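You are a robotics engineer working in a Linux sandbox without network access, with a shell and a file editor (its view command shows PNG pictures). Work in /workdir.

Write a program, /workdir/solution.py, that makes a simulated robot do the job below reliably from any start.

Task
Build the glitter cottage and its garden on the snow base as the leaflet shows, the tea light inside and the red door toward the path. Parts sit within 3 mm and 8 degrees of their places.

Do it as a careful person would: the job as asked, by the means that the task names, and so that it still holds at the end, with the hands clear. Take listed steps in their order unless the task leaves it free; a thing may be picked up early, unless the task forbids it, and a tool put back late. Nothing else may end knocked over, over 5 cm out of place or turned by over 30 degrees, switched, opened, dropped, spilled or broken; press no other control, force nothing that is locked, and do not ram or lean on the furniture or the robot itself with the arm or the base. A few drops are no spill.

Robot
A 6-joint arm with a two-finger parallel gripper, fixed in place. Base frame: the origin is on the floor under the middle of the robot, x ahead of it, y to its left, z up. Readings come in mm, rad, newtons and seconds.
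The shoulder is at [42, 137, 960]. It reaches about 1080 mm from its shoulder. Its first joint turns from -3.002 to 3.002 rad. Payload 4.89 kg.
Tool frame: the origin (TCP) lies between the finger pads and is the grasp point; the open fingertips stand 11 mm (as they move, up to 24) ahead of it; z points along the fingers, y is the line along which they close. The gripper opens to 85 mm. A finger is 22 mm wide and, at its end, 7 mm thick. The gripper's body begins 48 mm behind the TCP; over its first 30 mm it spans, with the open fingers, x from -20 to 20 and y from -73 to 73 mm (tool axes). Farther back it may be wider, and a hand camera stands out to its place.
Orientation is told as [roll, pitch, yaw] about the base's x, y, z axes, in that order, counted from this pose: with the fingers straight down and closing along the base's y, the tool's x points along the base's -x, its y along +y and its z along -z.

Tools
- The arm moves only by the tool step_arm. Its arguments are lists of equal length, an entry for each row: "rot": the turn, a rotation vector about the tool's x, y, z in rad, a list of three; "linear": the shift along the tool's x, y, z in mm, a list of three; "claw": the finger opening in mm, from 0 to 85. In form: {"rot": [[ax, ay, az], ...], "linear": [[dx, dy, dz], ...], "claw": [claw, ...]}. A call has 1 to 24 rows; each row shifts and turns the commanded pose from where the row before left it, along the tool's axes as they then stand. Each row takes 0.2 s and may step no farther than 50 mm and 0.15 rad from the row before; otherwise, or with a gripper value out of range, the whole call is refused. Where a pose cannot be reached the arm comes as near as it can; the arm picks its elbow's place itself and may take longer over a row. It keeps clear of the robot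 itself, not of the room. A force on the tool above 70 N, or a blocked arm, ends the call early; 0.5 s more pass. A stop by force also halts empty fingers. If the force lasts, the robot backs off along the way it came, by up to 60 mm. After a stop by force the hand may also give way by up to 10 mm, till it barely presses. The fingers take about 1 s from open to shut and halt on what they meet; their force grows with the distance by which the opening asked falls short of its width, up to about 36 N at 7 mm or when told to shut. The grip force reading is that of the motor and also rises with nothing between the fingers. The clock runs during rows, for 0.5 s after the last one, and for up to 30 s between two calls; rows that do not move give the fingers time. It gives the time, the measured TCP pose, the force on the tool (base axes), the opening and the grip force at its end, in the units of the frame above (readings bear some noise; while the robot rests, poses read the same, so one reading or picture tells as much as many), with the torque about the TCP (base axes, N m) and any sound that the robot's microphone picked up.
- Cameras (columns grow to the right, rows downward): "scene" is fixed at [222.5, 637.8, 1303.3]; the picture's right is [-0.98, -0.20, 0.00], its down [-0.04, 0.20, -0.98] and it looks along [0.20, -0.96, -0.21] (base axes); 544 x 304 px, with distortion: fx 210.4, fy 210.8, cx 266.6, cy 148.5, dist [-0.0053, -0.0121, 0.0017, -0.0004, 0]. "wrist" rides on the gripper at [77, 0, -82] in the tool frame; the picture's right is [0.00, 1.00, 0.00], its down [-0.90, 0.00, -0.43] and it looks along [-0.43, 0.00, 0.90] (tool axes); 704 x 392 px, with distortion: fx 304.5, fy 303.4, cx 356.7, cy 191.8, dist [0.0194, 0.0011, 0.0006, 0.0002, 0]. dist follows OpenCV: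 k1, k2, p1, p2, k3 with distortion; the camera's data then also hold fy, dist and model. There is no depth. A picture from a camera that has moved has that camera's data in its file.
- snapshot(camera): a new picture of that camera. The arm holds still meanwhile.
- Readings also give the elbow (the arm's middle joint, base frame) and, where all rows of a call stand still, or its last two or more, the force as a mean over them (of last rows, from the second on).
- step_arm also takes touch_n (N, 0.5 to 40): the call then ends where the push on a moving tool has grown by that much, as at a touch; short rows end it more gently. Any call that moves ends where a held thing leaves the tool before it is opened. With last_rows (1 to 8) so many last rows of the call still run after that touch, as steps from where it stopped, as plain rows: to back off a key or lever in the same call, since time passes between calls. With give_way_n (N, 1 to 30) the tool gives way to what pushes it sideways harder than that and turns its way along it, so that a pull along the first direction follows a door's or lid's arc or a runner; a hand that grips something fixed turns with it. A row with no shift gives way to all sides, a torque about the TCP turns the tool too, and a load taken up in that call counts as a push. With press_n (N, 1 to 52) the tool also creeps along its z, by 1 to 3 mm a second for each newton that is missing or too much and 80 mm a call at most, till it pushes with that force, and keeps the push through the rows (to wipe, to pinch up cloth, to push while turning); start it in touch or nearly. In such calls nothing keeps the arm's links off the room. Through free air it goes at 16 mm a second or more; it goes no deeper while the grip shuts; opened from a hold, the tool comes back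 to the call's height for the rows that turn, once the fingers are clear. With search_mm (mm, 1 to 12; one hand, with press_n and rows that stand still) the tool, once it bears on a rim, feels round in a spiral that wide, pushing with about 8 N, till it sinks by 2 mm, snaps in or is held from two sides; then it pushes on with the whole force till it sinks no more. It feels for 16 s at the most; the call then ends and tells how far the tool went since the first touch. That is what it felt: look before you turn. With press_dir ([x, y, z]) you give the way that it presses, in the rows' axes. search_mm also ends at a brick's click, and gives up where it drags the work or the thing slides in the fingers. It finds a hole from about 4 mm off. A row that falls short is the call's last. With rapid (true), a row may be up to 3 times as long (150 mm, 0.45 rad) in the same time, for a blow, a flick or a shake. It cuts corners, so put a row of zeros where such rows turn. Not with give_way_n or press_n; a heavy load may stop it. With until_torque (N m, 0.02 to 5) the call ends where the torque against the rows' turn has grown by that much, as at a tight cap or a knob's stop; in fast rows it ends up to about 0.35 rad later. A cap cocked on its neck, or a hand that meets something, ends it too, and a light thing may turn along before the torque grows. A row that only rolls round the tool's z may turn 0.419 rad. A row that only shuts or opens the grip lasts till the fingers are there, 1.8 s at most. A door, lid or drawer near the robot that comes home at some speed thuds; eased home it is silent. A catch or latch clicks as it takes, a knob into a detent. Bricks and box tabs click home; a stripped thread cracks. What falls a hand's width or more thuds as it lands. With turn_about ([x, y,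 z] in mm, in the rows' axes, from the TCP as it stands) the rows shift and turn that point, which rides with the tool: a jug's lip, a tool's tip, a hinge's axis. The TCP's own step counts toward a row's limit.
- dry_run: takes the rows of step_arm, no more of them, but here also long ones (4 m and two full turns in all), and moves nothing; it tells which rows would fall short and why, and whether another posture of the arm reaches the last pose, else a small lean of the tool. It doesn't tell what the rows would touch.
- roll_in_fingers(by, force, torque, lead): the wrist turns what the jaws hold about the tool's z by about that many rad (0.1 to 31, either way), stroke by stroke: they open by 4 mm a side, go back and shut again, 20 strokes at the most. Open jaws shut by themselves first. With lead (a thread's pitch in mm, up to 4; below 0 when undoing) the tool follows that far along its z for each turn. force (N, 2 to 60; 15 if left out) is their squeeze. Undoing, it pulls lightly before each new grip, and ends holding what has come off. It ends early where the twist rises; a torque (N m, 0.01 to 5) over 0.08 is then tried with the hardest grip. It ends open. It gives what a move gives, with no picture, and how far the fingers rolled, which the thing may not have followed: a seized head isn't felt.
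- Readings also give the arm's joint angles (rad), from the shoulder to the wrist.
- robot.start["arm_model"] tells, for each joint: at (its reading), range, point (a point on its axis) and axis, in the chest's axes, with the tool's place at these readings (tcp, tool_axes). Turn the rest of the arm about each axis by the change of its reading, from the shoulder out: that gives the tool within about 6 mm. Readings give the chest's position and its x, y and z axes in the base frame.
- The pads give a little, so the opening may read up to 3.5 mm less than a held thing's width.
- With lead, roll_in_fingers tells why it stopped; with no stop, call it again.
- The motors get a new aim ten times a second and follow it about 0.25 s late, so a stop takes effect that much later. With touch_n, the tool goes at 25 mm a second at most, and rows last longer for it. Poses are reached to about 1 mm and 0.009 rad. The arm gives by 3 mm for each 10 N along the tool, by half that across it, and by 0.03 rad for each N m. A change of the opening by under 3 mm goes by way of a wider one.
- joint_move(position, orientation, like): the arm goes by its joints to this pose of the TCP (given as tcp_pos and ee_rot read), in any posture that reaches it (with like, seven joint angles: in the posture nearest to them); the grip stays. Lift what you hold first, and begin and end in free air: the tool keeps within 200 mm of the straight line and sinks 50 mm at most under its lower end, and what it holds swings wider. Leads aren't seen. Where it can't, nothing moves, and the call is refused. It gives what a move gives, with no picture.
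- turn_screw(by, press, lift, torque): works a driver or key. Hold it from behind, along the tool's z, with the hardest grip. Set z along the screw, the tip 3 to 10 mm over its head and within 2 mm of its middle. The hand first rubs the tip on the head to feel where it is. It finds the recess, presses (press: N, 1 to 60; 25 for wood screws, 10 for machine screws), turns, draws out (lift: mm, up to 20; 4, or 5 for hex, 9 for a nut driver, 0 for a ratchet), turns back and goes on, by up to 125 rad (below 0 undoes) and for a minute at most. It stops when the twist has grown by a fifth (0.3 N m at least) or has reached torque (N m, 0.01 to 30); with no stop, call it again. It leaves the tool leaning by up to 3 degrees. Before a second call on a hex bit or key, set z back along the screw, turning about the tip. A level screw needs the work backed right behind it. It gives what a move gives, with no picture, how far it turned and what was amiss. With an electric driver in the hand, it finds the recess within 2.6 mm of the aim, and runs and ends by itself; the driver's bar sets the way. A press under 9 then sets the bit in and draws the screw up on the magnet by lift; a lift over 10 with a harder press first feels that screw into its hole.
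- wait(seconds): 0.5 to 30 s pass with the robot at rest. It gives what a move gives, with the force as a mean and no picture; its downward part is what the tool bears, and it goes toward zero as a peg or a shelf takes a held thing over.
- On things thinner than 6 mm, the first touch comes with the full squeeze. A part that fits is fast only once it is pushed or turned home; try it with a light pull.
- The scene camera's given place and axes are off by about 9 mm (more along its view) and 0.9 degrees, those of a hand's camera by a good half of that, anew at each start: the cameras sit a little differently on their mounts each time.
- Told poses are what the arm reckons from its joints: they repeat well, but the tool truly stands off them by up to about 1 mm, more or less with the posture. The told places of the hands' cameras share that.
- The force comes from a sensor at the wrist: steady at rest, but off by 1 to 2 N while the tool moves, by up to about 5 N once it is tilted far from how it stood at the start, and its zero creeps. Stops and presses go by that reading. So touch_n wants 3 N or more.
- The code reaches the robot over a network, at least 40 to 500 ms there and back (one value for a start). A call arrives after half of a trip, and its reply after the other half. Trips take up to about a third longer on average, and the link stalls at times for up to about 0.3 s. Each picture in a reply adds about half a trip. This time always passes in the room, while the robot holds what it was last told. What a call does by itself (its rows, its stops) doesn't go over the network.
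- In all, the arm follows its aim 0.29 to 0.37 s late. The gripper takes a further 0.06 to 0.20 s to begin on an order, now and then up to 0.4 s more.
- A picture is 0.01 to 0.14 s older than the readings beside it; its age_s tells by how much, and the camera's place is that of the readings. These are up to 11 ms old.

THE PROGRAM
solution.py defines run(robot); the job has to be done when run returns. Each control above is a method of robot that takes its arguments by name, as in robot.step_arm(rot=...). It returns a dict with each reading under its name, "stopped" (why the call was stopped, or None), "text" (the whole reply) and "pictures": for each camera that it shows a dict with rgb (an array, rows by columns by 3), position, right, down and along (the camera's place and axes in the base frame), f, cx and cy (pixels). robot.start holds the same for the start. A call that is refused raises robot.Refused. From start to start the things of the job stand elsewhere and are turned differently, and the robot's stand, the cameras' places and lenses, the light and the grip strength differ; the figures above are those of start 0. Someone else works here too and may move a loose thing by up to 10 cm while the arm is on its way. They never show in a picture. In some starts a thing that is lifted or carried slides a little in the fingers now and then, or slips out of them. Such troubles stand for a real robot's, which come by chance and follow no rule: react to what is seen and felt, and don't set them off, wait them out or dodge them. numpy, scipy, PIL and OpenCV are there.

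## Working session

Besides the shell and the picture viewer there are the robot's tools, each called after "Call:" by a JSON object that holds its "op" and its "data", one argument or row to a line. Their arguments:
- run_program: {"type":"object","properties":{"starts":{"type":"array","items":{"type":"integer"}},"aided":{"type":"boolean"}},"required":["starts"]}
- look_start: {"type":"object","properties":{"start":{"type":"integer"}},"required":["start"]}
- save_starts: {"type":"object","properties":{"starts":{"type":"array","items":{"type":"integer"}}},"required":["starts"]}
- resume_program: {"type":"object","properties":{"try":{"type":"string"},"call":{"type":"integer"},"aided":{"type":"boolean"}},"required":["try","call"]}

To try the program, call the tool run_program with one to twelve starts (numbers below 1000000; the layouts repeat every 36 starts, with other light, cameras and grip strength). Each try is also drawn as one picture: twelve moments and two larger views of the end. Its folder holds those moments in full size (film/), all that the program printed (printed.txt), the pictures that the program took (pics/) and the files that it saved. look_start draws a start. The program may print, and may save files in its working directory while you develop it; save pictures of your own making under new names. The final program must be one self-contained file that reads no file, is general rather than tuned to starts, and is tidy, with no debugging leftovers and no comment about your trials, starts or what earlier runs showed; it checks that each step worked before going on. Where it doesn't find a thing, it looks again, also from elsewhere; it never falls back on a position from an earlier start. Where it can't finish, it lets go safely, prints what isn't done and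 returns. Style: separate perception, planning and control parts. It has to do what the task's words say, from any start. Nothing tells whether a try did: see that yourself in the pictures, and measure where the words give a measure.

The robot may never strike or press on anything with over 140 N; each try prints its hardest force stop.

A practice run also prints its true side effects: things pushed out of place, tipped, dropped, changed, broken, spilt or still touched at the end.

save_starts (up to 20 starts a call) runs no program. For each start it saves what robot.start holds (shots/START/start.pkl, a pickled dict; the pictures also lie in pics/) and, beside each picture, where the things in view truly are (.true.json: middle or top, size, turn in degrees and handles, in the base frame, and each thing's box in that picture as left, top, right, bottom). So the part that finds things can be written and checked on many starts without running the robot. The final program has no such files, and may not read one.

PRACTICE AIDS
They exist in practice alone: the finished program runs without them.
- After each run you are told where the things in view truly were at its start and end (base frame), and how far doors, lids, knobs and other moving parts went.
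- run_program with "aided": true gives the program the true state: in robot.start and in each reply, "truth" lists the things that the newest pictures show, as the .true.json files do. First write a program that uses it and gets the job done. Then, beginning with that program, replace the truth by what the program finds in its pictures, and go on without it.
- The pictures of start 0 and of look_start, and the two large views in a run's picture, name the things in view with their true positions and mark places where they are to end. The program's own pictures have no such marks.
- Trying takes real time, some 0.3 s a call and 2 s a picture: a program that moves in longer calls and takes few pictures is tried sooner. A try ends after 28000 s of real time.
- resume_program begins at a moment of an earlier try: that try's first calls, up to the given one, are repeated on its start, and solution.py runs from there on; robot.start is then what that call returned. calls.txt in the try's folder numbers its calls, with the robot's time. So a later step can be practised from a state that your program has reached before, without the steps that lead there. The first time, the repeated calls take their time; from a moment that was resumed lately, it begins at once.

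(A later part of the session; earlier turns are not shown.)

Call:
{"op": "run_program", "data": {
  "starts": [24,25,26,27,28,29,30,31,32,33,34,35],
  "aided": true
}}

```text
start 24: the program ran to its end; ended at 88 s after 30 calls; force stops 0; side effects: none; picture: runs/016_start24/film.png
truly, at the start (base frame, mm): snow base middle [892.0, 112.0, 757.0], turned 115.0 degrees; door gable middle [981.0, 329.0, 805.0], turned -91.0 degrees; side wall middle [897.0, 330.0, 784.0], turned -91.0 degrees; picket fence middle [808.0, 331.0, 773.0], turned -91.0 degrees; side wall middle [941.0, 330.0, 784.0], turned -91.0 degrees; picket fence middle [852.0, 331.0, 773.0], turned -91.0 degrees; snowy roof middle [1011.0, -213.0, 785.0], turned 33.0 degrees; battery tea light middle [931.0, -87.0, 767.0], turned -130.0 degrees; green brush tree middle [833.0, -204.0, 783.0], turned 86.0 degrees; green brush tree middle [799.0, -265.0, 783.0], turned -149.0 degrees; cream brush tree middle [881.0, -220.0, 783.0], turned -56.0 degrees; toy snowman middle [794.0, -66.0, 777.0], turned -57.0 degrees; toy lantern post middle [813.0, -139.0, 782.0], turned -78.0 degrees
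truly, at the end (base frame, mm): snow base middle [892.0, 112.0, 757.0], turned 115.0 degrees; door gable middle [981.0, 329.0, 805.0], turned -91.0 degrees; window gable middle [1029.0, 329.0, 805.0], turned -91.0 degrees; side wall middle [897.0, 330.0, 784.0], turned -91.0 degrees; picket fence middle [808.0, 331.0, 773.0], turned -91.0 degrees; side wall middle [941.0, 330.0, 784.0], turned -91.0 degrees; picket fence middle [852.0, 331.0, 773.0], turned -91.0 degrees; snowy roof middle [1011.0, -213.0, 785.0], turned 33.0 degrees; battery tea light middle [931.0, -87.0, 767.0], turned -130.0 degrees; green brush tree middle [833.0, -204.0, 783.0], turned 86.0 degrees; green brush tree middle [799.0, -265.0, 783.0], turned -149.0 degrees; cream brush tree middle [881.0, -220.0, 783.0], turned -56.0 degrees; toy snowman middle [794.0, -66.0, 777.0], turned -57.0 degrees; toy lantern post middle [813.0, -139.0, 782.0], turned -78.0 degrees; cottage leaflet middle [1159.0, 90.0, 883.0], turned -90.0 degrees; slotted drying rack middle [918.0, 330.0, 758.0], turned -91.0 degrees

start 25: the program ran to its end; ended at 84 s after 30 calls; force stops 0; side effects: none; picture: runs/016_start25/film.png
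truly, at the start (base frame, mm): snow base middle [382.0, -749.0, 757.0], turned -135.0 degrees; door gable middle [551.0, -609.0, 805.0], turned -141.0 degrees; window gable middle [581.0, -647.0, 805.0], turned -141.0 degrees; side wall middle [499.0, -543.0, 784.0], turned -141.0 degrees; picket fence middle [443.0, -473.0, 773.0], turned -141.0 degrees; side wall middle [526.0, -577.0, 784.0], turned -141.0 degrees; picket fence middle [471.0, -508.0, 773.0], turned -141.0 degrees; snowy roof middle [183.0, -905.0, 785.0], turned 150.0 degrees; battery tea light middle [200.0, -762.0, 767.0], turned 118.0 degrees; green brush tree middle [269.0, -642.0, 783.0], turned -138.0 degrees; green brush tree middle [83.0, -817.0, 783.0], turned -89.0 degrees; cream brush tree middle [38.0, -917.0, 783.0], turned -23.0 degrees; toy snowman middle [90.0, -948.0, 777.0], turned 78.0 degrees; toy lantern post middle [139.0, -792.0, 782.0], turned -147.0 degrees; slotted drying rack middle [512.0, -560.0, 758.0], turned -141.0 degrees
truly, at the end (base frame, mm): snow base middle [382.0, -749.0, 757.0], turned -135.0 degrees; door gable middle [551.0, -609.0, 805.0], turned -141.0 degrees; window gable middle [581.0, -647.0, 805.0], turned -141.0 degrees; side wall middle [499.0, -543.0, 784.0], turned -141.0 degrees; side wall middle [526.0, -577.0, 784.0], turned -141.0 degrees; snowy roof middle [183.0, -905.0, 785.0], turned 150.0 degrees; battery tea light middle [200.0, -762.0, 767.0], turned 118.0 degrees; green brush tree middle [269.0, -642.0, 783.0], turned -138.0 degrees; green brush tree middle [83.0, -817.0, 783.0], turned -89.0 degrees; cream brush tree middle [38.0, -917.0, 783.0], turned -23.0 degrees; toy snowman middle [90.0, -948.0, 777.0], turned 78.0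 degrees; toy lantern post middle [139.0, -792.0, 782.0], turned -147.0 degrees; cottage leaflet middle [530.0, -897.0, 883.0], turned -135.0 degrees; slotted drying rack middle [512.0, -560.0, 758.0], turned -141.0 degrees

start 26: the program ran to its end; ended at 67 s after 29 calls; force stops 0; side effects: none; picture: runs/016_start26/film.png
truly, at the start (base frame, mm): snow base middle [762.0, 24.0, 757.0], turned -89.0 degrees; door gable middle [821.0, 294.0, 805.0], turned -75.0 degrees; window gable middle [867.0, 307.0, 805.0], turned -75.0 degrees; side wall middle [739.0, 272.0, 784.0], turned -75.0 degrees; picket fence middle [653.0, 249.0, 773.0], turned -75.0 degrees; side wall middle [781.0, 284.0, 784.0], turned -75.0 degrees; picket fence middle [695.0, 261.0, 773.0], turned -75.0 degrees; snowy roof middle [824.0, -256.0, 785.0], turned 21.0 degrees; battery tea light middle [834.0, -130.0, 767.0], turned 14.0 degrees; green brush tree middle [622.0, 81.0, 783.0], turned 69.0 degrees; green brush tree middle [701.0, -132.0, 783.0], turned -34.0 degrees; cream brush tree middle [634.0, -137.0, 783.0], turned -135.0 degrees; toy snowman middle [711.0, -189.0, 777.0], turned -170.0 degrees; toy lantern post middle [676.0, -235.0, 782.0], turned -114.0 degrees
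truly, at the end (base frame, mm): snow base middle [762.0, 24.0, 757.0], turned -89.0 degrees; door gable middle [821.0, 294.0, 805.0], turned -75.0 degrees; window gable middle [867.0, 307.0, 805.0], turned -75.0 degrees; side wall middle [739.0, 272.0, 784.0], turned -75.0 degrees; picket fence middle [653.0, 249.0, 773.0], turned -75.0 degrees; side wall middle [781.0, 284.0, 784.0], turned -75.0 degrees; picket fence middle [695.0, 261.0, 773.0], turned -75.0 degrees; snowy roof middle [824.0, -256.0, 785.0], turned 21.0 degrees; battery tea light middle [834.0, -130.0, 767.0], turned 14.0 degrees; green brush tree middle [622.0, 81.0, 783.0], turned 69.0 degrees; green brush tree middle [701.0, -132.0, 783.0], turned -34.0 degrees; cream brush tree middle [634.0, -137.0, 783.0], turned -135.0 degrees; toy snowman middle [711.0, -189.0, 777.0], turned -170.0 degrees; toy lantern post middle [676.0, -235.0, 782.0], turned -114.0 degrees; cottage leaflet middle [1009.0, 40.0, 883.0], turned -90.0 degrees; slotted drying rack middle [759.0, 278.0, 758.0], turned -75.0 degrees

start 27: the program ran to its end; ended at 84 s after 32 calls; force stops 0; side effects: none; picture: runs/016_start27/film.png
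truly, at the start (base frame, mm): snow base middle [801.0, -40.0, 757.0], turned -95.0 degrees; door gable middle [805.0, 208.0, 805.0], turned -89.0 degrees; window gable middle [853.0, 209.0, 805.0], turned -89.0 degrees; side wall middle [720.0, 206.0, 784.0], turned -89.0 degrees; picket fence middle [631.0, 205.0, 773.0], turned -89.0 degrees; side wall middle [764.0, 207.0, 784.0], turned -89.0 degrees; picket fence middle [675.0, 205.0, 773.0], turned -89.0 degrees; snowy roof middle [756.0, -242.0, 785.0], turned -71.0 degrees; battery tea light middle [669.0, -83.0, 767.0], turned -38.0 degrees; green brush tree middle [660.0, -342.0, 783.0], turned 96.0 degrees; green brush tree middle [714.0, -366.0, 783.0], turned -103.0 degrees; cream brush tree middle [663.0, 28.0, 783.0], turned 27.0 degrees; toy snowman middle [693.0, 119.0, 777.0], turned 167.0 degrees; toy lantern post middle [632.0, -183.0, 782.0], turned -73.0 degrees
truly, at the end (base frame, mm): snow base middle [801.0, -40.0, 757.0], turned -95.0 degrees; door gable middle [805.0, 208.0, 805.0], turned -89.0 degrees; window gable middle [853.0, 209.0, 805.0], turned -89.0 degrees; side wall middle [720.0, 206.0, 784.0], turned -89.0 degrees; picket fence middle [631.0, 205.0, 773.0], turned -89.0 degrees; side wall middle [764.0, 207.0, 784.0], turned -89.0 degrees; picket fence middle [675.0, 205.0, 773.0], turned -89.0 degrees; snowy roof middle [756.0, -242.0, 785.0], turned -71.0 degrees; battery tea light middle [669.0, -83.0, 767.0], turned -38.0 degrees; green brush tree middle [660.0, -342.0, 783.0], turned 96.0 degrees; green brush tree middle [714.0, -366.0, 783.0], turned -103.0 degrees; cream brush tree middle [663.0, 28.0, 783.0], turned 27.0 degrees; toy snowman middle [693.0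, 119.0, 777.0], turned 167.0 degrees; toy lantern post middle [632.0, -183.0, 782.0], turned -73.0 degrees; cottage leaflet middle [1009.0, -10.0, 883.0], turned -90.0 degrees; slotted drying rack middle [741.0, 207.0, 758.0], turned -89.0 degrees

start 28: the program ran to its end; ended at 77 s after 29 calls; force stops 0; side effects: none; picture: runs/016_start28/film.png
truly, at the start (base frame, mm): snow base middle [908.0, 47.0, 757.0], turned -90.0 degrees; door gable middle [926.0, 276.0, 805.0], turned -100.0 degrees; window gable middle [973.0, 268.0, 805.0], turned -100.0 degrees; side wall middle [842.0, 291.0, 784.0], turned -100.0 degrees; picket fence middle [755.0, 306.0, 773.0], turned -100.0 degrees; side wall middle [886.0, 283.0, 784.0], turned -100.0 degrees; picket fence middle [798.0, 299.0, 773.0], turned -100.0 degrees; snowy roof middle [946.0, -243.0, 785.0], turned -89.0 degrees; battery tea light middle [827.0, -307.0, 767.0], turned -53.0 degrees; green brush tree middle [774.0, 34.0, 783.0], turned 169.0 degrees; green brush tree middle [949.0, -113.0, 783.0], turned 104.0 degrees; cream brush tree middle [776.0, -73.0, 783.0], turned -150.0 degrees; toy snowman middle [890.0, -106.0, 777.0], turned -99.0 degrees; toy lantern post middle [733.0, -232.0, 782.0], turned -102.0 degrees
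truly, at the end (base frame, mm): snow base middle [908.0, 47.0, 757.0], turned -90.0 degrees; door gable middle [926.0, 276.0, 805.0], turned -100.0 degrees; window gable middle [973.0, 268.0, 805.0], turned -100.0 degrees; side wall middle [842.0, 291.0, 784.0], turned -100.0 degrees; picket fence middle [755.0, 306.0, 773.0], turned -100.0 degrees; side wall middle [886.0, 283.0, 784.0], turned -100.0 degrees; picket fence middle [798.0, 299.0, 773.0], turned -100.0 degrees; snowy roof middle [946.0, -243.0, 785.0], turned -89.0 degrees; battery tea light middle [827.0, -307.0, 767.0], turned -53.0 degrees; green brush tree middle [774.0, 34.0, 783.0], turned 169.0 degrees; green brush tree middle [949.0, -113.0, 783.0], turned 104.0 degrees; cream brush tree middle [776.0, -73.0, 783.0], turned -150.0 degrees; toy snowman middle [890.0, -106.0, 777.0], turned -99.0 degrees; toy lantern post middle [733.0, -232.0, 782.0], turned -102.0 degrees; cottage leaflet middle [1109.0, 40.0, 883.0], turned -90.0 degrees; slotted drying rack middle [863.0, 287.0, 758.0], turned -100.0 degrees

start 29: the program ran to its end; ended at 74 s after 30 calls; force stops 0; side effects: none; picture: runs/016_start29/film.png
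truly, at the start (base frame, mm): snow base middle [798.0, 143.0, 757.0], turned 174.0 degrees; door gable middle [872.0, 342.0, 805.0], turned -91.0 degrees; window gable middle [920.0, 341.0, 805.0], turned -91.0 degrees; side wall middle [788.0, 344.0, 784.0], turned -91.0 degrees; picket fence middle [699.0, 345.0, 773.0], turned -91.0 degrees; side wall middle [832.0, 343.0, 784.0], turned -91.0 degrees; picket fence middle [743.0, 345.0, 773.0], turned -91.0 degrees; snowy roof middle [911.0, -208.0, 785.0], turned -47.0 degrees; battery tea light middle [774.0, -17.0, 767.0], turned -28.0 degrees; green brush tree middle [838.0, -77.0, 783.0], turned 25.0 degrees; green brush tree middle [677.0, -38.0, 783.0], turned -171.0 degrees; cream brush tree middle [761.0, -268.0, 783.0], turned -119.0 degrees; toy snowman middle [900.0, -84.0, 777.0], turned -95.0 degrees; toy lantern post middle [770.0, -132.0, 782.0], turned -73.0 degrees
truly, at the end (base frame, mm): snow base middle [798.0, 143.0, 757.0], turned 174.0 degrees; door gable middle [872.0, 342.0, 805.0], turned -91.0 degrees; window gable middle [920.0, 341.0, 805.0], turned -91.0 degrees; side wall middle [788.0, 344.0, 784.0], turned -91.0 degrees; picket fence middle [699.0, 345.0, 773.0], turned -91.0 degrees; side wall middle [832.0, 343.0, 784.0], turned -91.0 degrees; picket fence middle [743.0, 345.0, 773.0], turned -91.0 degrees; snowy roof middle [911.0, -208.0, 785.0], turned -47.0 degrees; battery tea light middle [774.0, -17.0, 767.0], turned -28.0 degrees; green brush tree middle [838.0, -77.0, 783.0], turned 25.0 degrees; green brush tree middle [677.0, -38.0, 783.0], turned -171.0 degrees; cream brush tree middle [761.0, -268.0, 783.0], turned -119.0 degrees; toy snowman middle [900.0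, -84.0, 777.0], turned -95.0 degrees; toy lantern post middle [770.0, -132.0, 782.0], turned -73.0 degrees; cottage leaflet middle [1059.0, 90.0, 883.0], turned -90.0 degrees; slotted drying rack middle [809.0, 343.0, 758.0], turned -91.0 degrees

start 30: the program ran to its end; ended at 77 s after 31 calls; force stops 0; side effects: none; picture: runs/016_start30/film.png
truly, at the start (base frame, mm): snow base middle [666.0, -146.0, 757.0], turned 172.0 degrees; door gable middle [718.0, 175.0, 805.0], turned -97.0 degrees; window gable middle [765.0, 169.0, 805.0], turned -97.0 degrees; side wall middle [633.0, 186.0, 784.0], turned -97.0 degrees; picket fence middle [545.0, 197.0, 773.0], turned -97.0 degrees; side wall middle [677.0, 180.0, 784.0], turned -97.0 degrees; picket fence middle [589.0, 192.0, 773.0], turned -97.0 degrees; snowy roof middle [734.0, -323.0, 785.0], turned -8.0 degrees; battery tea light middle [659.0, 58.0, 767.0], turned -37.0 degrees; green brush tree middle [740.0, -407.0, 783.0], turned 8.0 degrees; green brush tree middle [561.0, -289.0, 783.0], turned -81.0 degrees; cream brush tree middle [598.0, -363.0, 783.0], turned 54.0 degrees; toy snowman middle [595.0, 84.0, 777.0], turned -73.0 degrees; toy lantern post middle [547.0, -327.0, 782.0], turned -102.0 degrees
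truly, at the end (base frame, mm): snow base middle [666.0, -146.0, 757.0], turned 172.0 degrees; door gable middle [718.0, 175.0, 805.0], turned -97.0 degrees; window gable middle [765.0, 169.0, 805.0], turned -97.0 degrees; side wall middle [633.0, 186.0, 784.0], turned -97.0 degrees; picket fence middle [545.0, 197.0, 773.0], turned -97.0 degrees; side wall middle [677.0, 180.0, 784.0], turned -97.0 degrees; picket fence middle [589.0, 192.0, 773.0], turned -97.0 degrees; snowy roof middle [734.0, -323.0, 785.0], turned -8.0 degrees; battery tea light middle [659.0, 58.0, 767.0], turned -37.0 degrees; green brush tree middle [740.0, -407.0, 783.0], turned 8.0 degrees; green brush tree middle [561.0, -289.0, 783.0], turned -81.0 degrees; cream brush tree middle [598.0, -363.0, 783.0], turned 54.0 degrees; toy snowman middle [595.0, 84.0, 777.0], turned -73.0 degrees; toy lantern post middle [547.0, -327.0, 782.0], turned -102.0 degrees; cottage leaflet middle [909.0, -60.0, 883.0], turned -90.0 degrees; slotted drying rack middle [654.0, 183.0, 758.0], turned -97.0 degrees

start 31: the program ran to its end; ended at 76 s after 30 calls; force stops 0; side effects: none; picture: runs/016_start31/film.png
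truly, at the start (base frame, mm): snow base middle [707.0, -54.0, 757.0], turned 91.0 degrees; door gable middle [713.0, 177.0, 805.0], turned -87.0 degrees; window gable middle [761.0, 179.0, 805.0], turned -87.0 degrees; side wall middle [629.0, 173.0, 784.0], turned -87.0 degrees; picket fence middle [540.0, 168.0, 773.0], turned -87.0 degrees; side wall middle [673.0, 175.0, 784.0], turned -87.0 degrees; picket fence middle [584.0, 170.0, 773.0], turned -87.0 degrees; snowy roof middle [804.0, -354.0, 785.0], turned 73.0 degrees; battery tea light middle [625.0, -217.0, 767.0], turned -168.0 degrees; green brush tree middle [774.0, -239.0, 783.0], turned 87.0 degrees; green brush tree middle [642.0, -349.0, 783.0], turned -34.0 degrees; cream brush tree middle [584.0, -157.0, 783.0], turned -55.0 degrees; toy snowman middle [699.0, -349.0, 777.0], turned 25.0 degrees; toy lantern post middle [680.0, -231.0, 782.0], turned -121.0 degrees; slotted drying rack middle [650.0, 174.0, 758.0], turned -87.0 degrees
truly, at the end (base frame, mm): snow base middle [707.0, -54.0, 757.0], turned 91.0 degrees; door gable middle [713.0, 177.0, 805.0], turned -87.0 degrees; window gable middle [761.0, 179.0, 805.0], turned -87.0 degrees; side wall middle [629.0, 173.0, 784.0], turned -87.0 degrees; picket fence middle [540.0, 168.0, 773.0], turned -87.0 degrees; side wall middle [673.0, 175.0, 784.0], turned -87.0 degrees; picket fence middle [584.0, 170.0, 773.0], turned -87.0 degrees; snowy roof middle [804.0, -354.0, 785.0], turned 73.0 degrees; battery tea light middle [625.0, -217.0, 767.0], turned -168.0 degrees; green brush tree middle [774.0, -239.0, 783.0], turned 87.0 degrees; green brush tree middle [642.0, -349.0, 783.0], turned -34.0 degrees; cream brush tree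 middle [584.0, -157.0, 783.0], turned -55.0 degrees; toy snowman middle [699.0, -349.0, 777.0], turned 25.0 degrees; toy lantern post middle [680.0, -231.0, 782.0], turned -121.0 degrees; cottage leaflet middle [909.0, -60.0, 883.0], turned -90.0 degrees; slotted drying rack middle [650.0, 174.0, 758.0], turned -87.0 degrees

start 32: the program ran to its end; ended at 77 s after 30 calls; force stops 0; side effects: none; picture: runs/016_start32/film.png
truly, at the start (base frame, mm): snow base middle [905.0, 120.0, 757.0], turned -92.0 degrees; door gable middle [931.0, 355.0, 805.0], turned -83.0 degrees; window gable middle [979.0, 360.0, 805.0], turned -83.0 degrees; side wall middle [847.0, 345.0, 784.0], turned -83.0 degrees; picket fence middle [759.0, 335.0, 773.0], turned -83.0 degrees; side wall middle [891.0, 350.0, 784.0], turned -83.0 degrees; picket fence middle [803.0, 340.0, 773.0], turned -83.0 degrees; snowy roof middle [849.0, -194.0, 785.0], turned 0.0 degrees; battery tea light middle [767.0, 167.0, 767.0], turned 24.0 degrees; green brush tree middle [982.0, -131.0, 783.0], turned -10.0 degrees; green brush tree middle [918.0, -80.0, 783.0], turned -138.0 degrees; cream brush tree middle [743.0, -252.0, 783.0], turned 151.0 degrees; toy snowman middle [745.0, 91.0, 777.0], turned -41.0 degrees; toy lantern post middle [751.0, -159.0, 782.0], turned -69.0 degrees
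truly, at the end (base frame, mm): snow base middle [905.0, 120.0, 757.0], turned -92.0 degrees; door gable middle [931.0, 355.0, 805.0], turned -83.0 degrees; window gable middle [979.0, 360.0, 805.0], turned -83.0 degrees; side wall middle [847.0, 345.0, 784.0], turned -83.0 degrees; picket fence middle [759.0, 335.0, 773.0], turned -83.0 degrees; side wall middle [891.0, 350.0, 784.0], turned -83.0 degrees; picket fence middle [803.0, 340.0, 773.0], turned -83.0 degrees; snowy roof middle [849.0, -194.0, 785.0], turned 0.0 degrees; battery tea light middle [767.0, 167.0, 767.0], turned 24.0 degrees; green brush tree middle [982.0, -131.0, 783.0], turned -10.0 degrees; green brush tree middle [918.0, -80.0, 783.0], turned -138.0 degrees; cream brush tree middle [743.0, -252.0, 783.0], turned 151.0 degrees; toy snowman middle [745.0, 91.0, 777.0], turned -41.0 degrees; toy lantern post middle [751.0, -159.0, 782.0], turned -69.0 degrees; cottage leaflet middle [1109.0, 90.0, 883.0], turned -90.0 degrees; slotted drying rack middle [868.0, 347.0, 758.0], turned -83.0 degrees

start 33: the program ran to its end; ended at 83 s after 31 calls; force stops 0; side effects: none; picture: runs/016_start33/film.png
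truly, at the start (base frame, mm): snow base middle [802.0, 83.0, 757.0], turned -97.0 degrees; door gable middle [827.0, 290.0, 805.0], turned -93.0 degrees; window gable middle [875.0, 287.0, 805.0], turned -93.0 degrees; side wall middle [743.0, 295.0, 784.0], turned -93.0 degrees; picket fence middle [654.0, 300.0, 773.0], turned -93.0 degrees; side wall middle [787.0, 292.0, 784.0], turned -93.0 degrees; picket fence middle [698.0, 298.0, 773.0], turned -93.0 degrees; snowy roof middle [901.0, -257.0, 785.0], turned 157.0 degrees; battery tea light middle [816.0, -98.0, 767.0], turned -133.0 degrees; green brush tree middle [671.0, 202.0, 783.0], turned -52.0 degrees; green brush tree middle [659.0, -200.0, 783.0], turned 145.0 degrees; cream brush tree middle [754.0, -322.0, 783.0], turned 84.0 degrees; toy snowman middle [673.0, 74.0, 777.0], turned 133.0 degrees; toy lantern post middle [806.0, -271.0, 782.0], turned -121.0 degrees; slotted drying rack middle [764.0, 294.0, 758.0], turned -93.0 degrees
truly, at the end (base frame, mm): snow base middle [802.0, 83.0, 757.0], turned -97.0 degrees; door gable middle [827.0, 290.0, 805.0], turned -93.0 degrees; window gable middle [875.0, 287.0, 805.0], turned -93.0 degrees; side wall middle [743.0, 295.0, 784.0], turned -93.0 degrees; picket fence middle [654.0, 300.0, 773.0], turned -93.0 degrees; side wall middle [787.0, 292.0, 784.0], turned -93.0 degrees; picket fence middle [698.0, 298.0, 773.0], turned -93.0 degrees; snowy roof middle [901.0, -257.0, 785.0], turned 157.0 degrees; battery tea light middle [816.0, -98.0, 767.0], turned -133.0 degrees; green brush tree middle [671.0, 202.0, 783.0], turned -52.0 degrees; green brush tree middle [659.0, -200.0, 783.0], turned 145.0 degrees; cream brush tree middle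 [754.0, -322.0, 783.0], turned 84.0 degrees; toy snowman middle [673.0, 74.0, 777.0], turned 133.0 degrees; toy lantern post middle [806.0, -271.0, 782.0], turned -121.0 degrees; cottage leaflet middle [1015.0, 71.0, 883.0], turned -90.0 degrees; slotted drying rack middle [764.0, 294.0, 758.0], turned -93.0 degrees

start 34: the program ran to its end; ended at 75 s after 30 calls; force stops 0; side effects: none; picture: runs/016_start34/film.png
truly, at the start (base frame, mm): snow base middle [880.0, -75.0, 757.0], turned -95.0 degrees; door gable middle [922.0, 163.0, 805.0], turned -85.0 degrees; window gable middle [969.0, 167.0, 805.0], turned -85.0 degrees; side wall middle [837.0, 156.0, 784.0], turned -85.0 degrees; picket fence middle [749.0, 149.0, 773.0], turned -85.0 degrees; side wall middle [881.0, 160.0, 784.0], turned -85.0 degrees; picket fence middle [793.0, 152.0, 773.0], turned -85.0 degrees; snowy roof middle [989.0, -372.0, 785.0], turned -95.0 degrees; battery tea light middle [723.0, -280.0, 767.0], turned -69.0 degrees; green brush tree middle [803.0, -412.0, 783.0], turned 23.0 degrees; green brush tree middle [905.0, -236.0, 783.0], turned -138.0 degrees; cream brush tree middle [842.0, -316.0, 783.0], turned -140.0 degrees; toy snowman middle [745.0, -57.0, 777.0], turned 173.0 degrees; toy lantern post middle [891.0, -362.0, 782.0], turned -115.0 degrees
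truly, at the end (base frame, mm): snow base middle [880.0, -75.0, 757.0], turned -95.0 degrees; door gable middle [922.0, 163.0, 805.0], turned -85.0 degrees; window gable middle [969.0, 167.0, 805.0], turned -85.0 degrees; side wall middle [837.0, 156.0, 784.0], turned -85.0 degrees; picket fence middle [749.0, 149.0, 773.0], turned -85.0 degrees; side wall middle [881.0, 160.0, 784.0], turned -85.0 degrees; picket fence middle [793.0, 152.0, 773.0], turned -85.0 degrees; snowy roof middle [989.0, -372.0, 785.0], turned -95.0 degrees; battery tea light middle [723.0, -280.0, 767.0], turned -69.0 degrees; green brush tree middle [803.0, -412.0, 783.0], turned 23.0 degrees; green brush tree middle [905.0, -236.0, 783.0], turned -138.0 degrees; cream brush tree middle [842.0, -316.0, 783.0], turned -140.0 degrees; toy snowman middle [745.0, -57.0, 777.0], turned 173.0 degrees; cottage leaflet middle [1109.0, -60.0, 883.0], turned -90.0 degrees; slotted drying rack middle [858.0, 158.0, 758.0], turned -85.0 degrees

start 35: the program ran to its end; ended at 76 s after 29 calls; force stops 0; side effects: none; picture: runs/016_start35/film.png
truly, at the start (base frame, mm): snow base middle [900.0, -10.0, 757.0], turned -90.0 degrees; door gable middle [937.0, 262.0, 805.0], turned -92.0 degrees; window gable middle [984.0, 260.0, 805.0], turned -92.0 degrees; side wall middle [852.0, 264.0, 784.0], turned -92.0 degrees; picket fence middle [763.0, 268.0, 773.0], turned -92.0 degrees; side wall middle [896.0, 263.0, 784.0], turned -92.0 degrees; picket fence middle [807.0, 266.0, 773.0], turned -92.0 degrees; snowy roof middle [873.0, -345.0, 785.0], turned 169.0 degrees; battery tea light middle [751.0, -307.0, 767.0], turned 65.0 degrees; green brush tree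 middle [906.0, -233.0, 783.0], turned -88.0 degrees; green brush tree middle [960.0, -183.0, 783.0], turned 168.0 degrees; cream brush tree middle [738.0, -12.0, 783.0], turned 113.0 degrees; toy snowman middle [819.0, -180.0, 777.0], turned -137.0 degrees; toy lantern post middle [745.0, -130.0, 782.0], turned -95.0 degrees
truly, at the end (base frame, mm): snow base middle [900.0, -10.0, 757.0], turned -90.0 degrees; door gable middle [937.0, 262.0, 805.0], turned -92.0 degrees; window gable middle [984.0, 260.0, 805.0], turned -92.0 degrees; side wall middle [852.0, 264.0, 784.0], turned -92.0 degrees; picket fence middle [763.0, 268.0, 773.0], turned -92.0 degrees; side wall middle [896.0, 263.0, 784.0], turned -92.0 degrees; picket fence middle [807.0, 266.0, 773.0], turned -92.0 degrees; snowy roof middle [873.0, -345.0, 785.0], turned 169.0 degrees; battery tea light middle [751.0, -307.0, 767.0], turned 65.0 degrees; green brush tree middle [906.0, -233.0, 783.0], turned -88.0 degrees; green brush tree middle [960.0, -183.0, 783.0], turned 168.0 degrees; cream brush tree middle [738.0, -12.0, 783.0], turned 113.0 degrees; toy snowman middle [819.0, -180.0, 777.0], turned -137.0 degrees; toy lantern post middle [745.0, -130.0, 782.0], turned -95.0 degrees; cottage leaflet middle [1109.0, -10.0, 883.0], turned -90.0 degrees; slotted drying rack middle [873.0, 264.0, 758.0], turned -92.0 degrees
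```

```bash
cd /workdir && ls && ls src dev && wc -l src/*.py dev/*.py && ls runs 2>/dev/null | head -50
```

```text
dev
pics
runs
shots
solution.py
src
start0
view
dev:
ba0.py
brief.py
build.sh
calls.py
col0.py
common.py
ed.py
events.py
exp_scene.py
exp_survey.py
fine.py
fine2.py
lay.py
leaf.py
lib0.py
lib1.py
meas.py
meas2.py
ortho.py
poses.pkl
reach.py
replay.py
shapefit.py
sheet.py
snap.py
t1.py
t2.py
t3.py
t4.py
t5.py
tk.py
wrap.py

src:
00_head.py
10_kit.py
20_view.py
25_fit.py
30_table.py
35_search.py
40_scene.py
50_kin.py
55_plan.py
70_arm.py
75_cell.py
80_job.py
   124 src/00_head.py
   319 src/10_kit.py
   118 src/20_view.py
   178 src/25_fit.py
    53 src/30_table.py
   125 src/35_search.py
   185 src/40_scene.py
    70 src/50_kin.py
   188 src/55_plan.py
    83 src/70_arm.py
    93 src/75_cell.py
   164 src/80_job.py
    74 dev/ba0.py
    21 dev/brief.py
     7 dev/calls.py
    20 dev/col0.py
    49 dev/common.py
     9 dev/ed.py
    20 dev/events.py
    11 dev/exp_scene.py
    27 dev/exp_survey.py
    19 dev/fine.py
     8 dev/fine2.py
    10 dev/lay.py
    19 dev/leaf.py
    36 dev/lib0.py
    36 dev/lib1.py
    29 dev/meas.py
    11 dev/meas2.py
    26 dev/ortho.py
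    27 dev/reach.py
    41 dev/replay.py
    26 dev/shapefit.py
    19 dev/sheet.py
     8 dev/snap.py
    19 dev/t1.py
    32 dev/t2.py
    19 dev/t3.py
    18 dev/t4.py
     6 dev/t5.py
     9 dev/tk.py
    31 dev/wrap.py
  2387 total
002_start1
004_start3
005_start3
006_start3
007_start3
008_start3
009_start3
010_start1
010_start16
010_start33
010_start9
011_start3
012_start3
013_start3
014_start0
014_start1
014_start10
014_start11
014_start12
014_start2
014_start4
014_start5
014_start6
014_start7
014_start8
014_start9
015_start10
015_start13
015_start14
015_start15
015_start16
015_start17
015_start18
015_start19
015_start20
015_start21
015_start22
015_start23
016_start24
016_start25
016_start26
016_start27
016_start28
016_start29
016_start30
016_start31
016_start32
016_start33
016_start34
016_start35
```

```bash
cd /workdir && cat src/00_head.py src/10_kit.py
```

```text
"""Builds the glitter cottage and its garden on the snow base.

The file runs from the bottom up: geometry and the kit's measures, perception,
planning, control, and last the job itself. Lengths are in mm, angles in rad.
"""
import itertools
from dataclasses import dataclass, field
from functools import cached_property, lru_cache

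import cv2
import numpy as np
from scipy import ndimage
from scipy.optimize import least_squares
from scipy.spatial import ConvexHull
from scipy.spatial.transform import Rotation


# =============================================================================
# Geometry
# =============================================================================

UP = np.array([0.0, 0.0, 1.0])
FINGERS_DOWN = np.diag([-1.0, 1.0, -1.0])


class Trouble(Exception):
    """A step did not work out."""


def frame(position=(0, 0, 0), rotation=None):
    """A pose as a 4 x 4 matrix."""
    pose = np.eye(4)
    pose[:3, 3] = position
    if rotation is not None:
        pose[:3, :3] = rotation
    return pose


def turn(vector):
    return Rotation.from_rotvec(vector).as_matrix()


def turn_vector(rotation):
    return Rotation.from_matrix(rotation).as_rotvec()


def upright(x, y, z, yaw=0.0):
    return frame((x, y, z), turn(UP * yaw))


def nudge(six):
    """The pose made of a shift and a rotation vector."""
    return frame(six[:3], turn(six[3:]))


def as_six(pose):
    return np.r_[pose[:3, 3], turn_vector(pose[:3, :3])]


def inverse(pose):
    return np.linalg.inv(pose)


def apply(pose, points):
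    return np.asarray(points, float) @ pose[:3, :3].T + pose[:3, 3]


def shifted(pose, shift):
    return frame(pose[:3, 3] + shift, pose[:3, :3])


def raised(pose, height):
    return shifted(pose, UP * height)


def yaw_of(pose):
    return np.arctan2(pose[1, 0], pose[0, 0])


def lean_of(pose):
    return np.arccos(np.clip(pose[2, 2], -1, 1))


def heading(angle):
    return np.array([np.cos(angle), np.sin(angle), 0.0])


def wrap(angle, period=2 * np.pi):
    return (angle + period / 2) % period - period / 2


def norm(vectors):
    return np.linalg.norm(vectors, axis=-1)


def unit(vectors):
    return vectors / np.maximum(norm(vectors), 1e-9)[..., None]


def gap_between(a, b):
    """Distance and angle between two poses."""
    return norm(a[:3, 3] - b[:3, 3]), norm(turn_vector(a[:3, :3].T @ b[:3, :3]))


def blend(a, b, share):
    rotation = a[:3, :3] @ turn(share * turn_vector(a[:3, :3].T @ b[:3, :3]))
    return frame(a[:3, 3] + share * (b[:3, 3] - a[:3, 3]), rotation)


def line_of_poses(a, b, step=40.0, turn_step=0.12):
    """Poses from just after a up to b, on a straight line."""
    distance, angle = gap_between(a, b)
    count = max(1, int(np.ceil(max(distance / step, angle / turn_step))))
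    return [blend(a, b, (i + 1) / count) for i in range(count)]


def hand_rotation(yaw, pitch=0.0):
    """Fingers down, the camera looking toward yaw; pitch swings the fingers that way too."""
    return turn(UP * yaw) @ turn([0, -pitch, 0]) @ FINGERS_DOWN


def told_pose(reply):
    return frame(reply["tcp_pos"], Rotation.from_euler("xyz", reply["ee_rot"]).as_matrix() @ FINGERS_DOWN)



# =============================================================================
# Shapes of the kit and of the hand
# =============================================================================

class Piece:
    """A convex piece of one colour. Only the outlines of crisp pieces are measured."""

    def __init__(self, points, colour, crisp=True):
        hull = ConvexHull(points)
        _, first, face = np.unique(hull.equations.round(4), axis=0, return_index=True, return_inverse=True)
        self.planes, self.corners = hull.equations[first], hull.points[hull.vertices]
        self.triangles, self.normals = hull.points[hull.simplices], hull.equations[:, :3]
        self.colour, self.crisp = colour, crisp
        self.edges = [(*hull.points[np.delete(simplex, k)], face[i], face[j])
                      for i, simplex in enumerate(hull.simplices)
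                      for k, j in enumerate(hull.neighbors[i]) if i < j and face[i] != face[j]]


def block(xs, ys, zs, colour, crisp=True):
    return Piece(list(itertools.product(xs, ys, zs)), colour, crisp)


def panel(outline, ys, colour, crisp=True):
    """An outline of (x, z) points, thickened along y."""
    return Piece([(x, y, z) for x, z in outline for y in ys], colour, crisp)


def slab(outline, zs, colour, crisp=True):
    """An outline of (x, y) points, thickened along z."""
    return Piece([(x, y, z) for x, y in outline for z in zs], colour, crisp)


def oval(x, y, a, b=None, count=28):
    angles = (np.arange(count) + 0.5) * 2 * np.pi / count
    swell = 2 / (1 + np.cos(np.pi / count))
    return np.c_[x + swell * a * np.cos(angles), y + swell * (b or a) * np.sin(angles)]


def turned(profile, colour, crisp=True, count=28):
    """A round piece from its (radius, z) profile."""
    return Piece([(x, y, z) for radius, z in profile for x, y in oval(0, 0, radius, count=count)], colour, crisp)


def ball(radius, height, colour, crisp=True):
    angles = np.linspace(-1.35, 1.35, 8)
    return turned(zip(radius * np.cos(angles), height + radius * np.sin(angles)), colour, crisp, count=16)


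class Solid:
    """A rigid thing made of convex pieces, with samples along its edges and on its skin."""

    SKIN_POINTS = 2000

    def __init__(self, pieces, spacing=2.0):
        self.pieces = pieces
        self.colours = np.array([piece.colour for piece in pieces])
        self.planes = np.vstack([piece.planes for piece in pieces])
        self.first = np.cumsum([0] + [len(piece.planes) for piece in pieces])[:-1]
        self.corners = np.vstack([piece.corners for piece in pieces])
        self.low, self.high = self.corners.min(0), self.corners.max(0)
        self.centre = (self.low + self.high) / 2
        self.radius = norm(self.corners - self.centre).max()
        self.spacing = spacing

    @cached_property
    def rims(self):
        """Samples of the edges: point, direction, two faces, piece, length, and whether both faces lie bare."""
        rows = []
        for index, piece in enumerate(self.pieces):
            for a, b, *faces in piece.edges if piece.crisp else ():
                length = norm(b - a)
                count = max(1, round(length / self.spacing))
                rows += [(a + (b - a) * (i + 0.5) / count, (b - a) / length, self.first[index] + np.array(faces),
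                          index, length / count) for i in range(count) if length > 0.3]
        columns = [np.array(column) for column in zip(*rows)]
        normals = self.planes[columns[2], :3]
        inward = unit(normals[:, ::-1] - normals * (normals[:, 0] * normals[:, 1]).sum(1)[:, None, None])
        bare = self.distance(columns[0][:, None] + 0.1 * normals - 0.2 * inward) > 0.01
        return [column[bare.any(1)] for column in columns + [bare.all(1)]]

    @cached_property
    def areas(self):
        triangles = np.vstack([piece.triangles for piece in self.pieces])
        return triangles, norm(np.cross(triangles[:, 1] - triangles[:, 0], triangles[:, 2] - triangles[:, 0])) / 2

    @property
    def skin_area(self):
        """The area that each point of the skin stands for."""
        return self.areas[1].sum() / self.SKIN_POINTS

    @cached_property
    def skin(self):
        """Points spread evenly over the outer surface, with their normals and colours."""
        triangles, areas = self.areas
        normals = np.vstack([piece.normals for piece in self.pieces])
        colours = np.repeat(self.colours, [len(piece.normals) for piece in self.pieces])
        steps = np.arange(self.SKIN_POINTS) + 0.5
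        which = np.searchsorted(np.cumsum(areas), steps * self.skin_area)
        a, b = np.sqrt(steps * 0.754878 % 1), steps * 0.569840 % 1
        points = np.einsum("nk,nkj->nj", np.c_[1 - a, a * (1 - b), a * b], triangles[which])
        outside = self.distance(points + 0.05 * normals[which]) > 0.04
        return points[outside], normals[which][outside], colours[which][outside]

    @cached_property
    def probes(self):
        """Points a few mm apart on the edges, to test for collisions."""
        points = np.vstack([np.linspace(a, b, int(norm(b - a) / 4) + 2) for piece in self.pieces
                            for a, b, *_ in piece.edges])
        return points[np.unique(np.round(points / max(4, self.radius / 14)), axis=0, return_index=True)[1]]

    def distance(self, points):
        """How far points lie outside the solid, at least."""
        heights = points @ self.planes[:, :3].T + self.planes[:, 3]
        return np.maximum.reduceat(heights, self.first, axis=-1).min(-1)

    def cast(self, origin, rays):
        """How far each unit ray goes to meet the solid (inf for a miss), and which piece it meets."""
        depth, piece = np.full(len(rays), np.inf), np.zeros(len(rays), int)
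        near = norm(np.cross(rays, self.centre - origin)) < self.radius
        if near.any():
            slope = rays[near] @ self.planes[:, :3].T + 1e-12
            reach = -(self.planes[:, :3] @ origin + self.planes[:, 3]) / slope
            enter = np.maximum.reduceat(np.where(slope < 0, reach, -np.inf), self.first, axis=1)
            leave = np.minimum.reduceat(np.where(slope > 0, reach, np.inf), self.first, axis=1)
            enter[(enter > leave) | (enter < 0)] = np.inf
            depth[near], piece[near] = enter.min(1), enter.argmin(1)
        return depth, piece


WIDE_OPEN = 85.0
CAMERA_SLANT = 0.443
BASE_HEIGHT = 14.0
HOLE_DEPTH = 7.0
SLOT_DEPTH = 10.0
RACK_FLOOR = 5.0
GROOVES = (-110, -66, -22, 22, 66, 110)
FACES = (-1.5, 1.5)
HOLES = ((0, 28, 18.4), (-85, 50, 9.9), (85, 50, 9.9), (-75, -22, 9.9), (80, -20, 12.9), (-30, -40, 7.9))
SLOTS = ((0, 58, 45.5), (0, -2, 45.5), (-58, -68, 35.5), (58, -68, 35.5))
STONES = ((3, -15), (-3, -29), (3, -43), (-3, -57), (3, -71))


def base_shape():
    """The snow base; its frame lies in its top, with the path toward -y."""
    outline = np.vstack([oval(x, y, 10, count=16) for x in (-100, 100) for y in (-70, 70)])
    film = (0, 0.02)
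    return Solid([slab(outline, (-0.02, 0), "white"), slab(outline, (-BASE_HEIGHT, -0.02), "shade", False)]
                 + [slab(oval(*hole), film, "socket") for hole in HOLES]
                 + [block((x - half, x + half), (y - 1.68, y + 1.68), film, "socket") for x, y, half in SLOTS]
                 + [slab(oval(x, y, 8.1, 5.8, count=12), film, "stone") for x, y in STONES], spacing=3.0)


def rack_shape():
    rails = [block((-50, 50), (y + side * 2.1, y + side * 8.9), (RACK_FLOOR, 16), "wood")
             for y in GROOVES for side in (-1, 1)]
    return Solid([block((-50, 50), (-125, 125), (0, RACK_FLOOR), "wood")] + rails, spacing=4.0)


def leaflet_shape():
    """The leaning leaflet with its prop; its frame lies in the middle of its foot, and it leans toward +x."""
    sheet = Piece([(x + depth, y, z) for x, z in ((0, 1.5), (191, 265)) for y in (-210, 210) for depth in (0, 2)], "paper")
    prop = Piece([(x, y, z) for x, z in ((6, 0), (193, 0), (193, 258)) for y in (-200, 200)], "shade", False)
    return Solid([sheet, prop], spacing=6.0)


def window(half, height):
    return block((-half, half), (-1.55, 1.55), (height - half, height + half), "pane", False)


def gable_shape(feature):
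    def eave(x):
        return x, 100 - abs(x) * 0.748

    horns = [panel([(side * 36.9, 36), (side * 45, 36), eave(side * 45), eave(side * 38.3), (side * 36.9, 68.5)],
                   FACES, "blue") for side in (-1, 1)]
    middle = panel([(-33.1, 36), (33.1, 36), (33.1, 71), eave(32), eave(0), eave(-32), (-33.1, 71)], FACES, "blue")
    return Solid([block((-45, 45), FACES, (0, 36), "blue"), middle, window(7.5, 73), feature] + horns)


def wall_shape():
    legs = [block(xs, FACES, (0, 26.5), "pink") for xs in ((-40, -31.9), (-28.1, 28.1), (31.9, 40))]
    return Solid([block((-40, 40), FACES, (26.5, 58), "pink"), window(11, 32)] + legs)


def fence_shape():
    pickets = [panel([(x - 4.5, 19), (x + 4.5, 19), (x + 4.5, 31), (x, 36), (x - 4.5, 31)], FACES, "ivory")
               for x in np.linspace(-30.5, 30.5, 6)]
    return Solid([block((-35, 35), FACES, (0, 19), "ivory")] + pickets, spacing=1.5)


def roof_shape():
    slopes = [panel([(side * 55, 0), (side * 55, 3.6), (0, 44.8), (0, 41)], (-46, 46), "white") for side in (-1, 1)]
    gloom = panel([(-52, 0), (52, 0), (0, 39)], (-43, 43), "shade", False)
    return Solid(slopes + [gloom, block((-9, 9), (-9, 9), (38, 67.3), "red"),
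                           block((-9.1, 9.1), (-9.1, 9.1), (67.3, 68.9), "white")], spacing=3.0)


def foot(radius, height, colour):
    return turned([(radius - 0.6, 0), (radius, 1), (radius, height)], colour, count=36)


def light_shape():
    return Solid([foot(17.9, 16.6, "ivory"), turned([(2.9, 16.6), (4.7, 23), (0.5, 34.5)], "amber", count=12)])


def tree_shape(colour):
    crown = turned([(11.1, 12), (12.9, 15), (12.8, 25), (9.6, 38), (5.8, 52), (1.7, 66)], colour, count=12)
    return Solid([foot(9.5, 12, "wood"), crown])


def lantern_shape():
    return Solid([foot(7.5, 12.3, "black"), turned([(2.1, 12.3), (2.1, 46)], "black", count=12),
                  turned([(5.5, 46), (6.1, 58)], "amber", count=16),
                  turned([(7, 58), (0.5, 64.3)], "black", count=16)])


def snowman_shape():
    """The nose points along -y."""
    nose = Piece([(x, -9, 37 + z) for x, z in oval(0, 0, 1.8, count=6)] + [(0, -15.5, 37)], "carrot", False)
    return Solid([foot(12.5, 10.5, "snow"), ball(13.7, 19.7, "snow"), ball(10, 37.5, "snow"),
                  turned([(10, 28.5), (10, 31.5)], "red", False, 16), nose,
                  turned([(10, 43.7), (10, 45.2)], "black", count=16),
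                  turned([(6, 45.2), (6, 54)], "black", count=16)])


def fingertip_lead(opening):
    """How far the fingertips stand ahead of the TCP."""
    return 24.3 - 57 * (1 - np.sqrt(1 - (opening / 114 - 0.1) ** 2))


@lru_cache(maxsize=None)
def fingers_shape(opening):
    """Both fingers with their links, in the tool frame."""
    inner, tip = opening / 2, fingertip_lead(opening)
    knuckle_y, knuckle_z = 55 + opening * 0.09, -63 - opening * 0.28
    outlines = [(11, [(inner, tip), (inner + 7.5, tip), (inner + 9, tip - 38), (inner, tip - 38)]),
                (14, [(inner + 2, tip - 36), (inner + 13, tip - 28), (inner + 31, tip - 47), (inner + 28, tip - 57),
                      (inner + 2, tip - 49)]),
                (14, [(inner + 20, tip - 52), (inner + 31, tip - 47), (knuckle_y + 7, knuckle_z),
                      (knuckle_y, knuckle_z - 7), (knuckle_y - 6, knuckle_z)]),
                (20, [(inner + 2, tip - 42), (inner + 13, tip - 40), (20, -80), (7, -77)])]
    return Solid([Piece([(x, side * y, z) for y, z in outline for x in (-half, half)], "hand", False)
                  for half, outline in outlines for side in (-1, 1)])


@lru_cache(maxsize=None)
def hand_shape(opening):
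    """The gripper with its camera, in the tool frame."""
    return Solid(fingers_shape(opening).pieces + [
        turned([(38, -150), (38, -82)], "hand", count=12), block((-30, 30), (-38, 38), (-82, -62), "hand"),
        block((60, 102), (-22, 22), (-120, -72), "hand"), block((30, 90), (-15, 15), (-148, -105), "hand"),
        block((-64, -30), (-24, 24), (-118, -68), "hand")])


@dataclass(frozen=True)
class Kind:
    """A kind of part. The pads touch it around the height hold, and reach on beyond that by bite."""
    name: str
    solid: Solid
    width: float
    hold: float
    bite: float
    sides: int = 0      # from how many directions it is gripped; 0 for any
    alike: int = 0      # in how many turns it looks the same; 0 for all

    @property
    def flat(self):
        return self.sides == 2

    @property
    def ajar(self):
        """The opening at which the fingers pass over it."""
        return round(self.width + 13)

    @property
    def overhead(self):
        """How far above its grip the hand looks at it."""
        return max(45, self.solid.high[2] - self.hold + self.bite + 10)

    def grip(self, yaw, pitch):
        """The hand's pose in the part's frame."""
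        rotation = hand_rotation(yaw, pitch)
        return frame(UP * self.hold - rotation[:, 2] * (fingertip_lead(self.width) - self.bite), rotation)


DOOR = block((-11, 11), (-3.5, -1.4), (10, 50), "red", False)
TEA_LIGHT = Kind("tea light", light_shape(), 36, 13.8, 2.6)
DOOR_GABLE = Kind("door gable", gable_shape(DOOR), 3, 84, 14, sides=2, alike=1)
WINDOW_GABLE = Kind("window gable", gable_shape(window(10, 42)), 3, 84, 14, sides=2, alike=2)
SIDE_WALL = Kind("side wall", wall_shape(), 3, 48, 10, sides=2, alike=2)
ROOF = Kind("roof", roof_shape(), 18, 58, 9, sides=4, alike=2)
GREEN_TREE = Kind("green tree", tree_shape("fir"), 25, 20, 6.5)
CREAM_TREE = Kind("cream tree", tree_shape("straw"), 25, 20, 6.5)
LANTERN = Kind("lantern", lantern_shape(), 13, 55, 8)
SNOWMAN = Kind("snowman", snowman_shape(), 27, 19.7, 6.5, alike=1)
FENCE = Kind("fence", fence_shape(), 3, 26, 10, sides=2, alike=2)


@dataclass(frozen=True, eq=False)
class Seat:
    """Where a part ends, in the base's frame, and how far it travels down in its guides to get there."""
    kind: Kind
    pose: np.ndarray
    depth: float


def socket(kind, place):
    depth = SLOT_DEPTH if kind.flat else HOLE_DEPTH
    return Seat(kind, upright(*place[:2], -depth), depth)


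LEAFLET_ORDER = (
    socket(TEA_LIGHT, HOLES[0]), socket(WINDOW_GABLE, SLOTS[0]), socket(DOOR_GABLE, SLOTS[1]),
    Seat(SIDE_WALL, upright(-35, 28, 0, np.pi / 2), 39), Seat(SIDE_WALL, upright(35, 28, 0, np.pi / 2), 39),
    Seat(ROOF, upright(0, 28, 49), 0),
    socket(GREEN_TREE, HOLES[1]), socket(GREEN_TREE, HOLES[2]), socket(CREAM_TREE, HOLES[3]),
    socket(LANTERN, HOLES[5]), socket(SNOWMAN, HOLES[4]), socket(FENCE, SLOTS[2]), socket(FENCE, SLOTS[3]))
```

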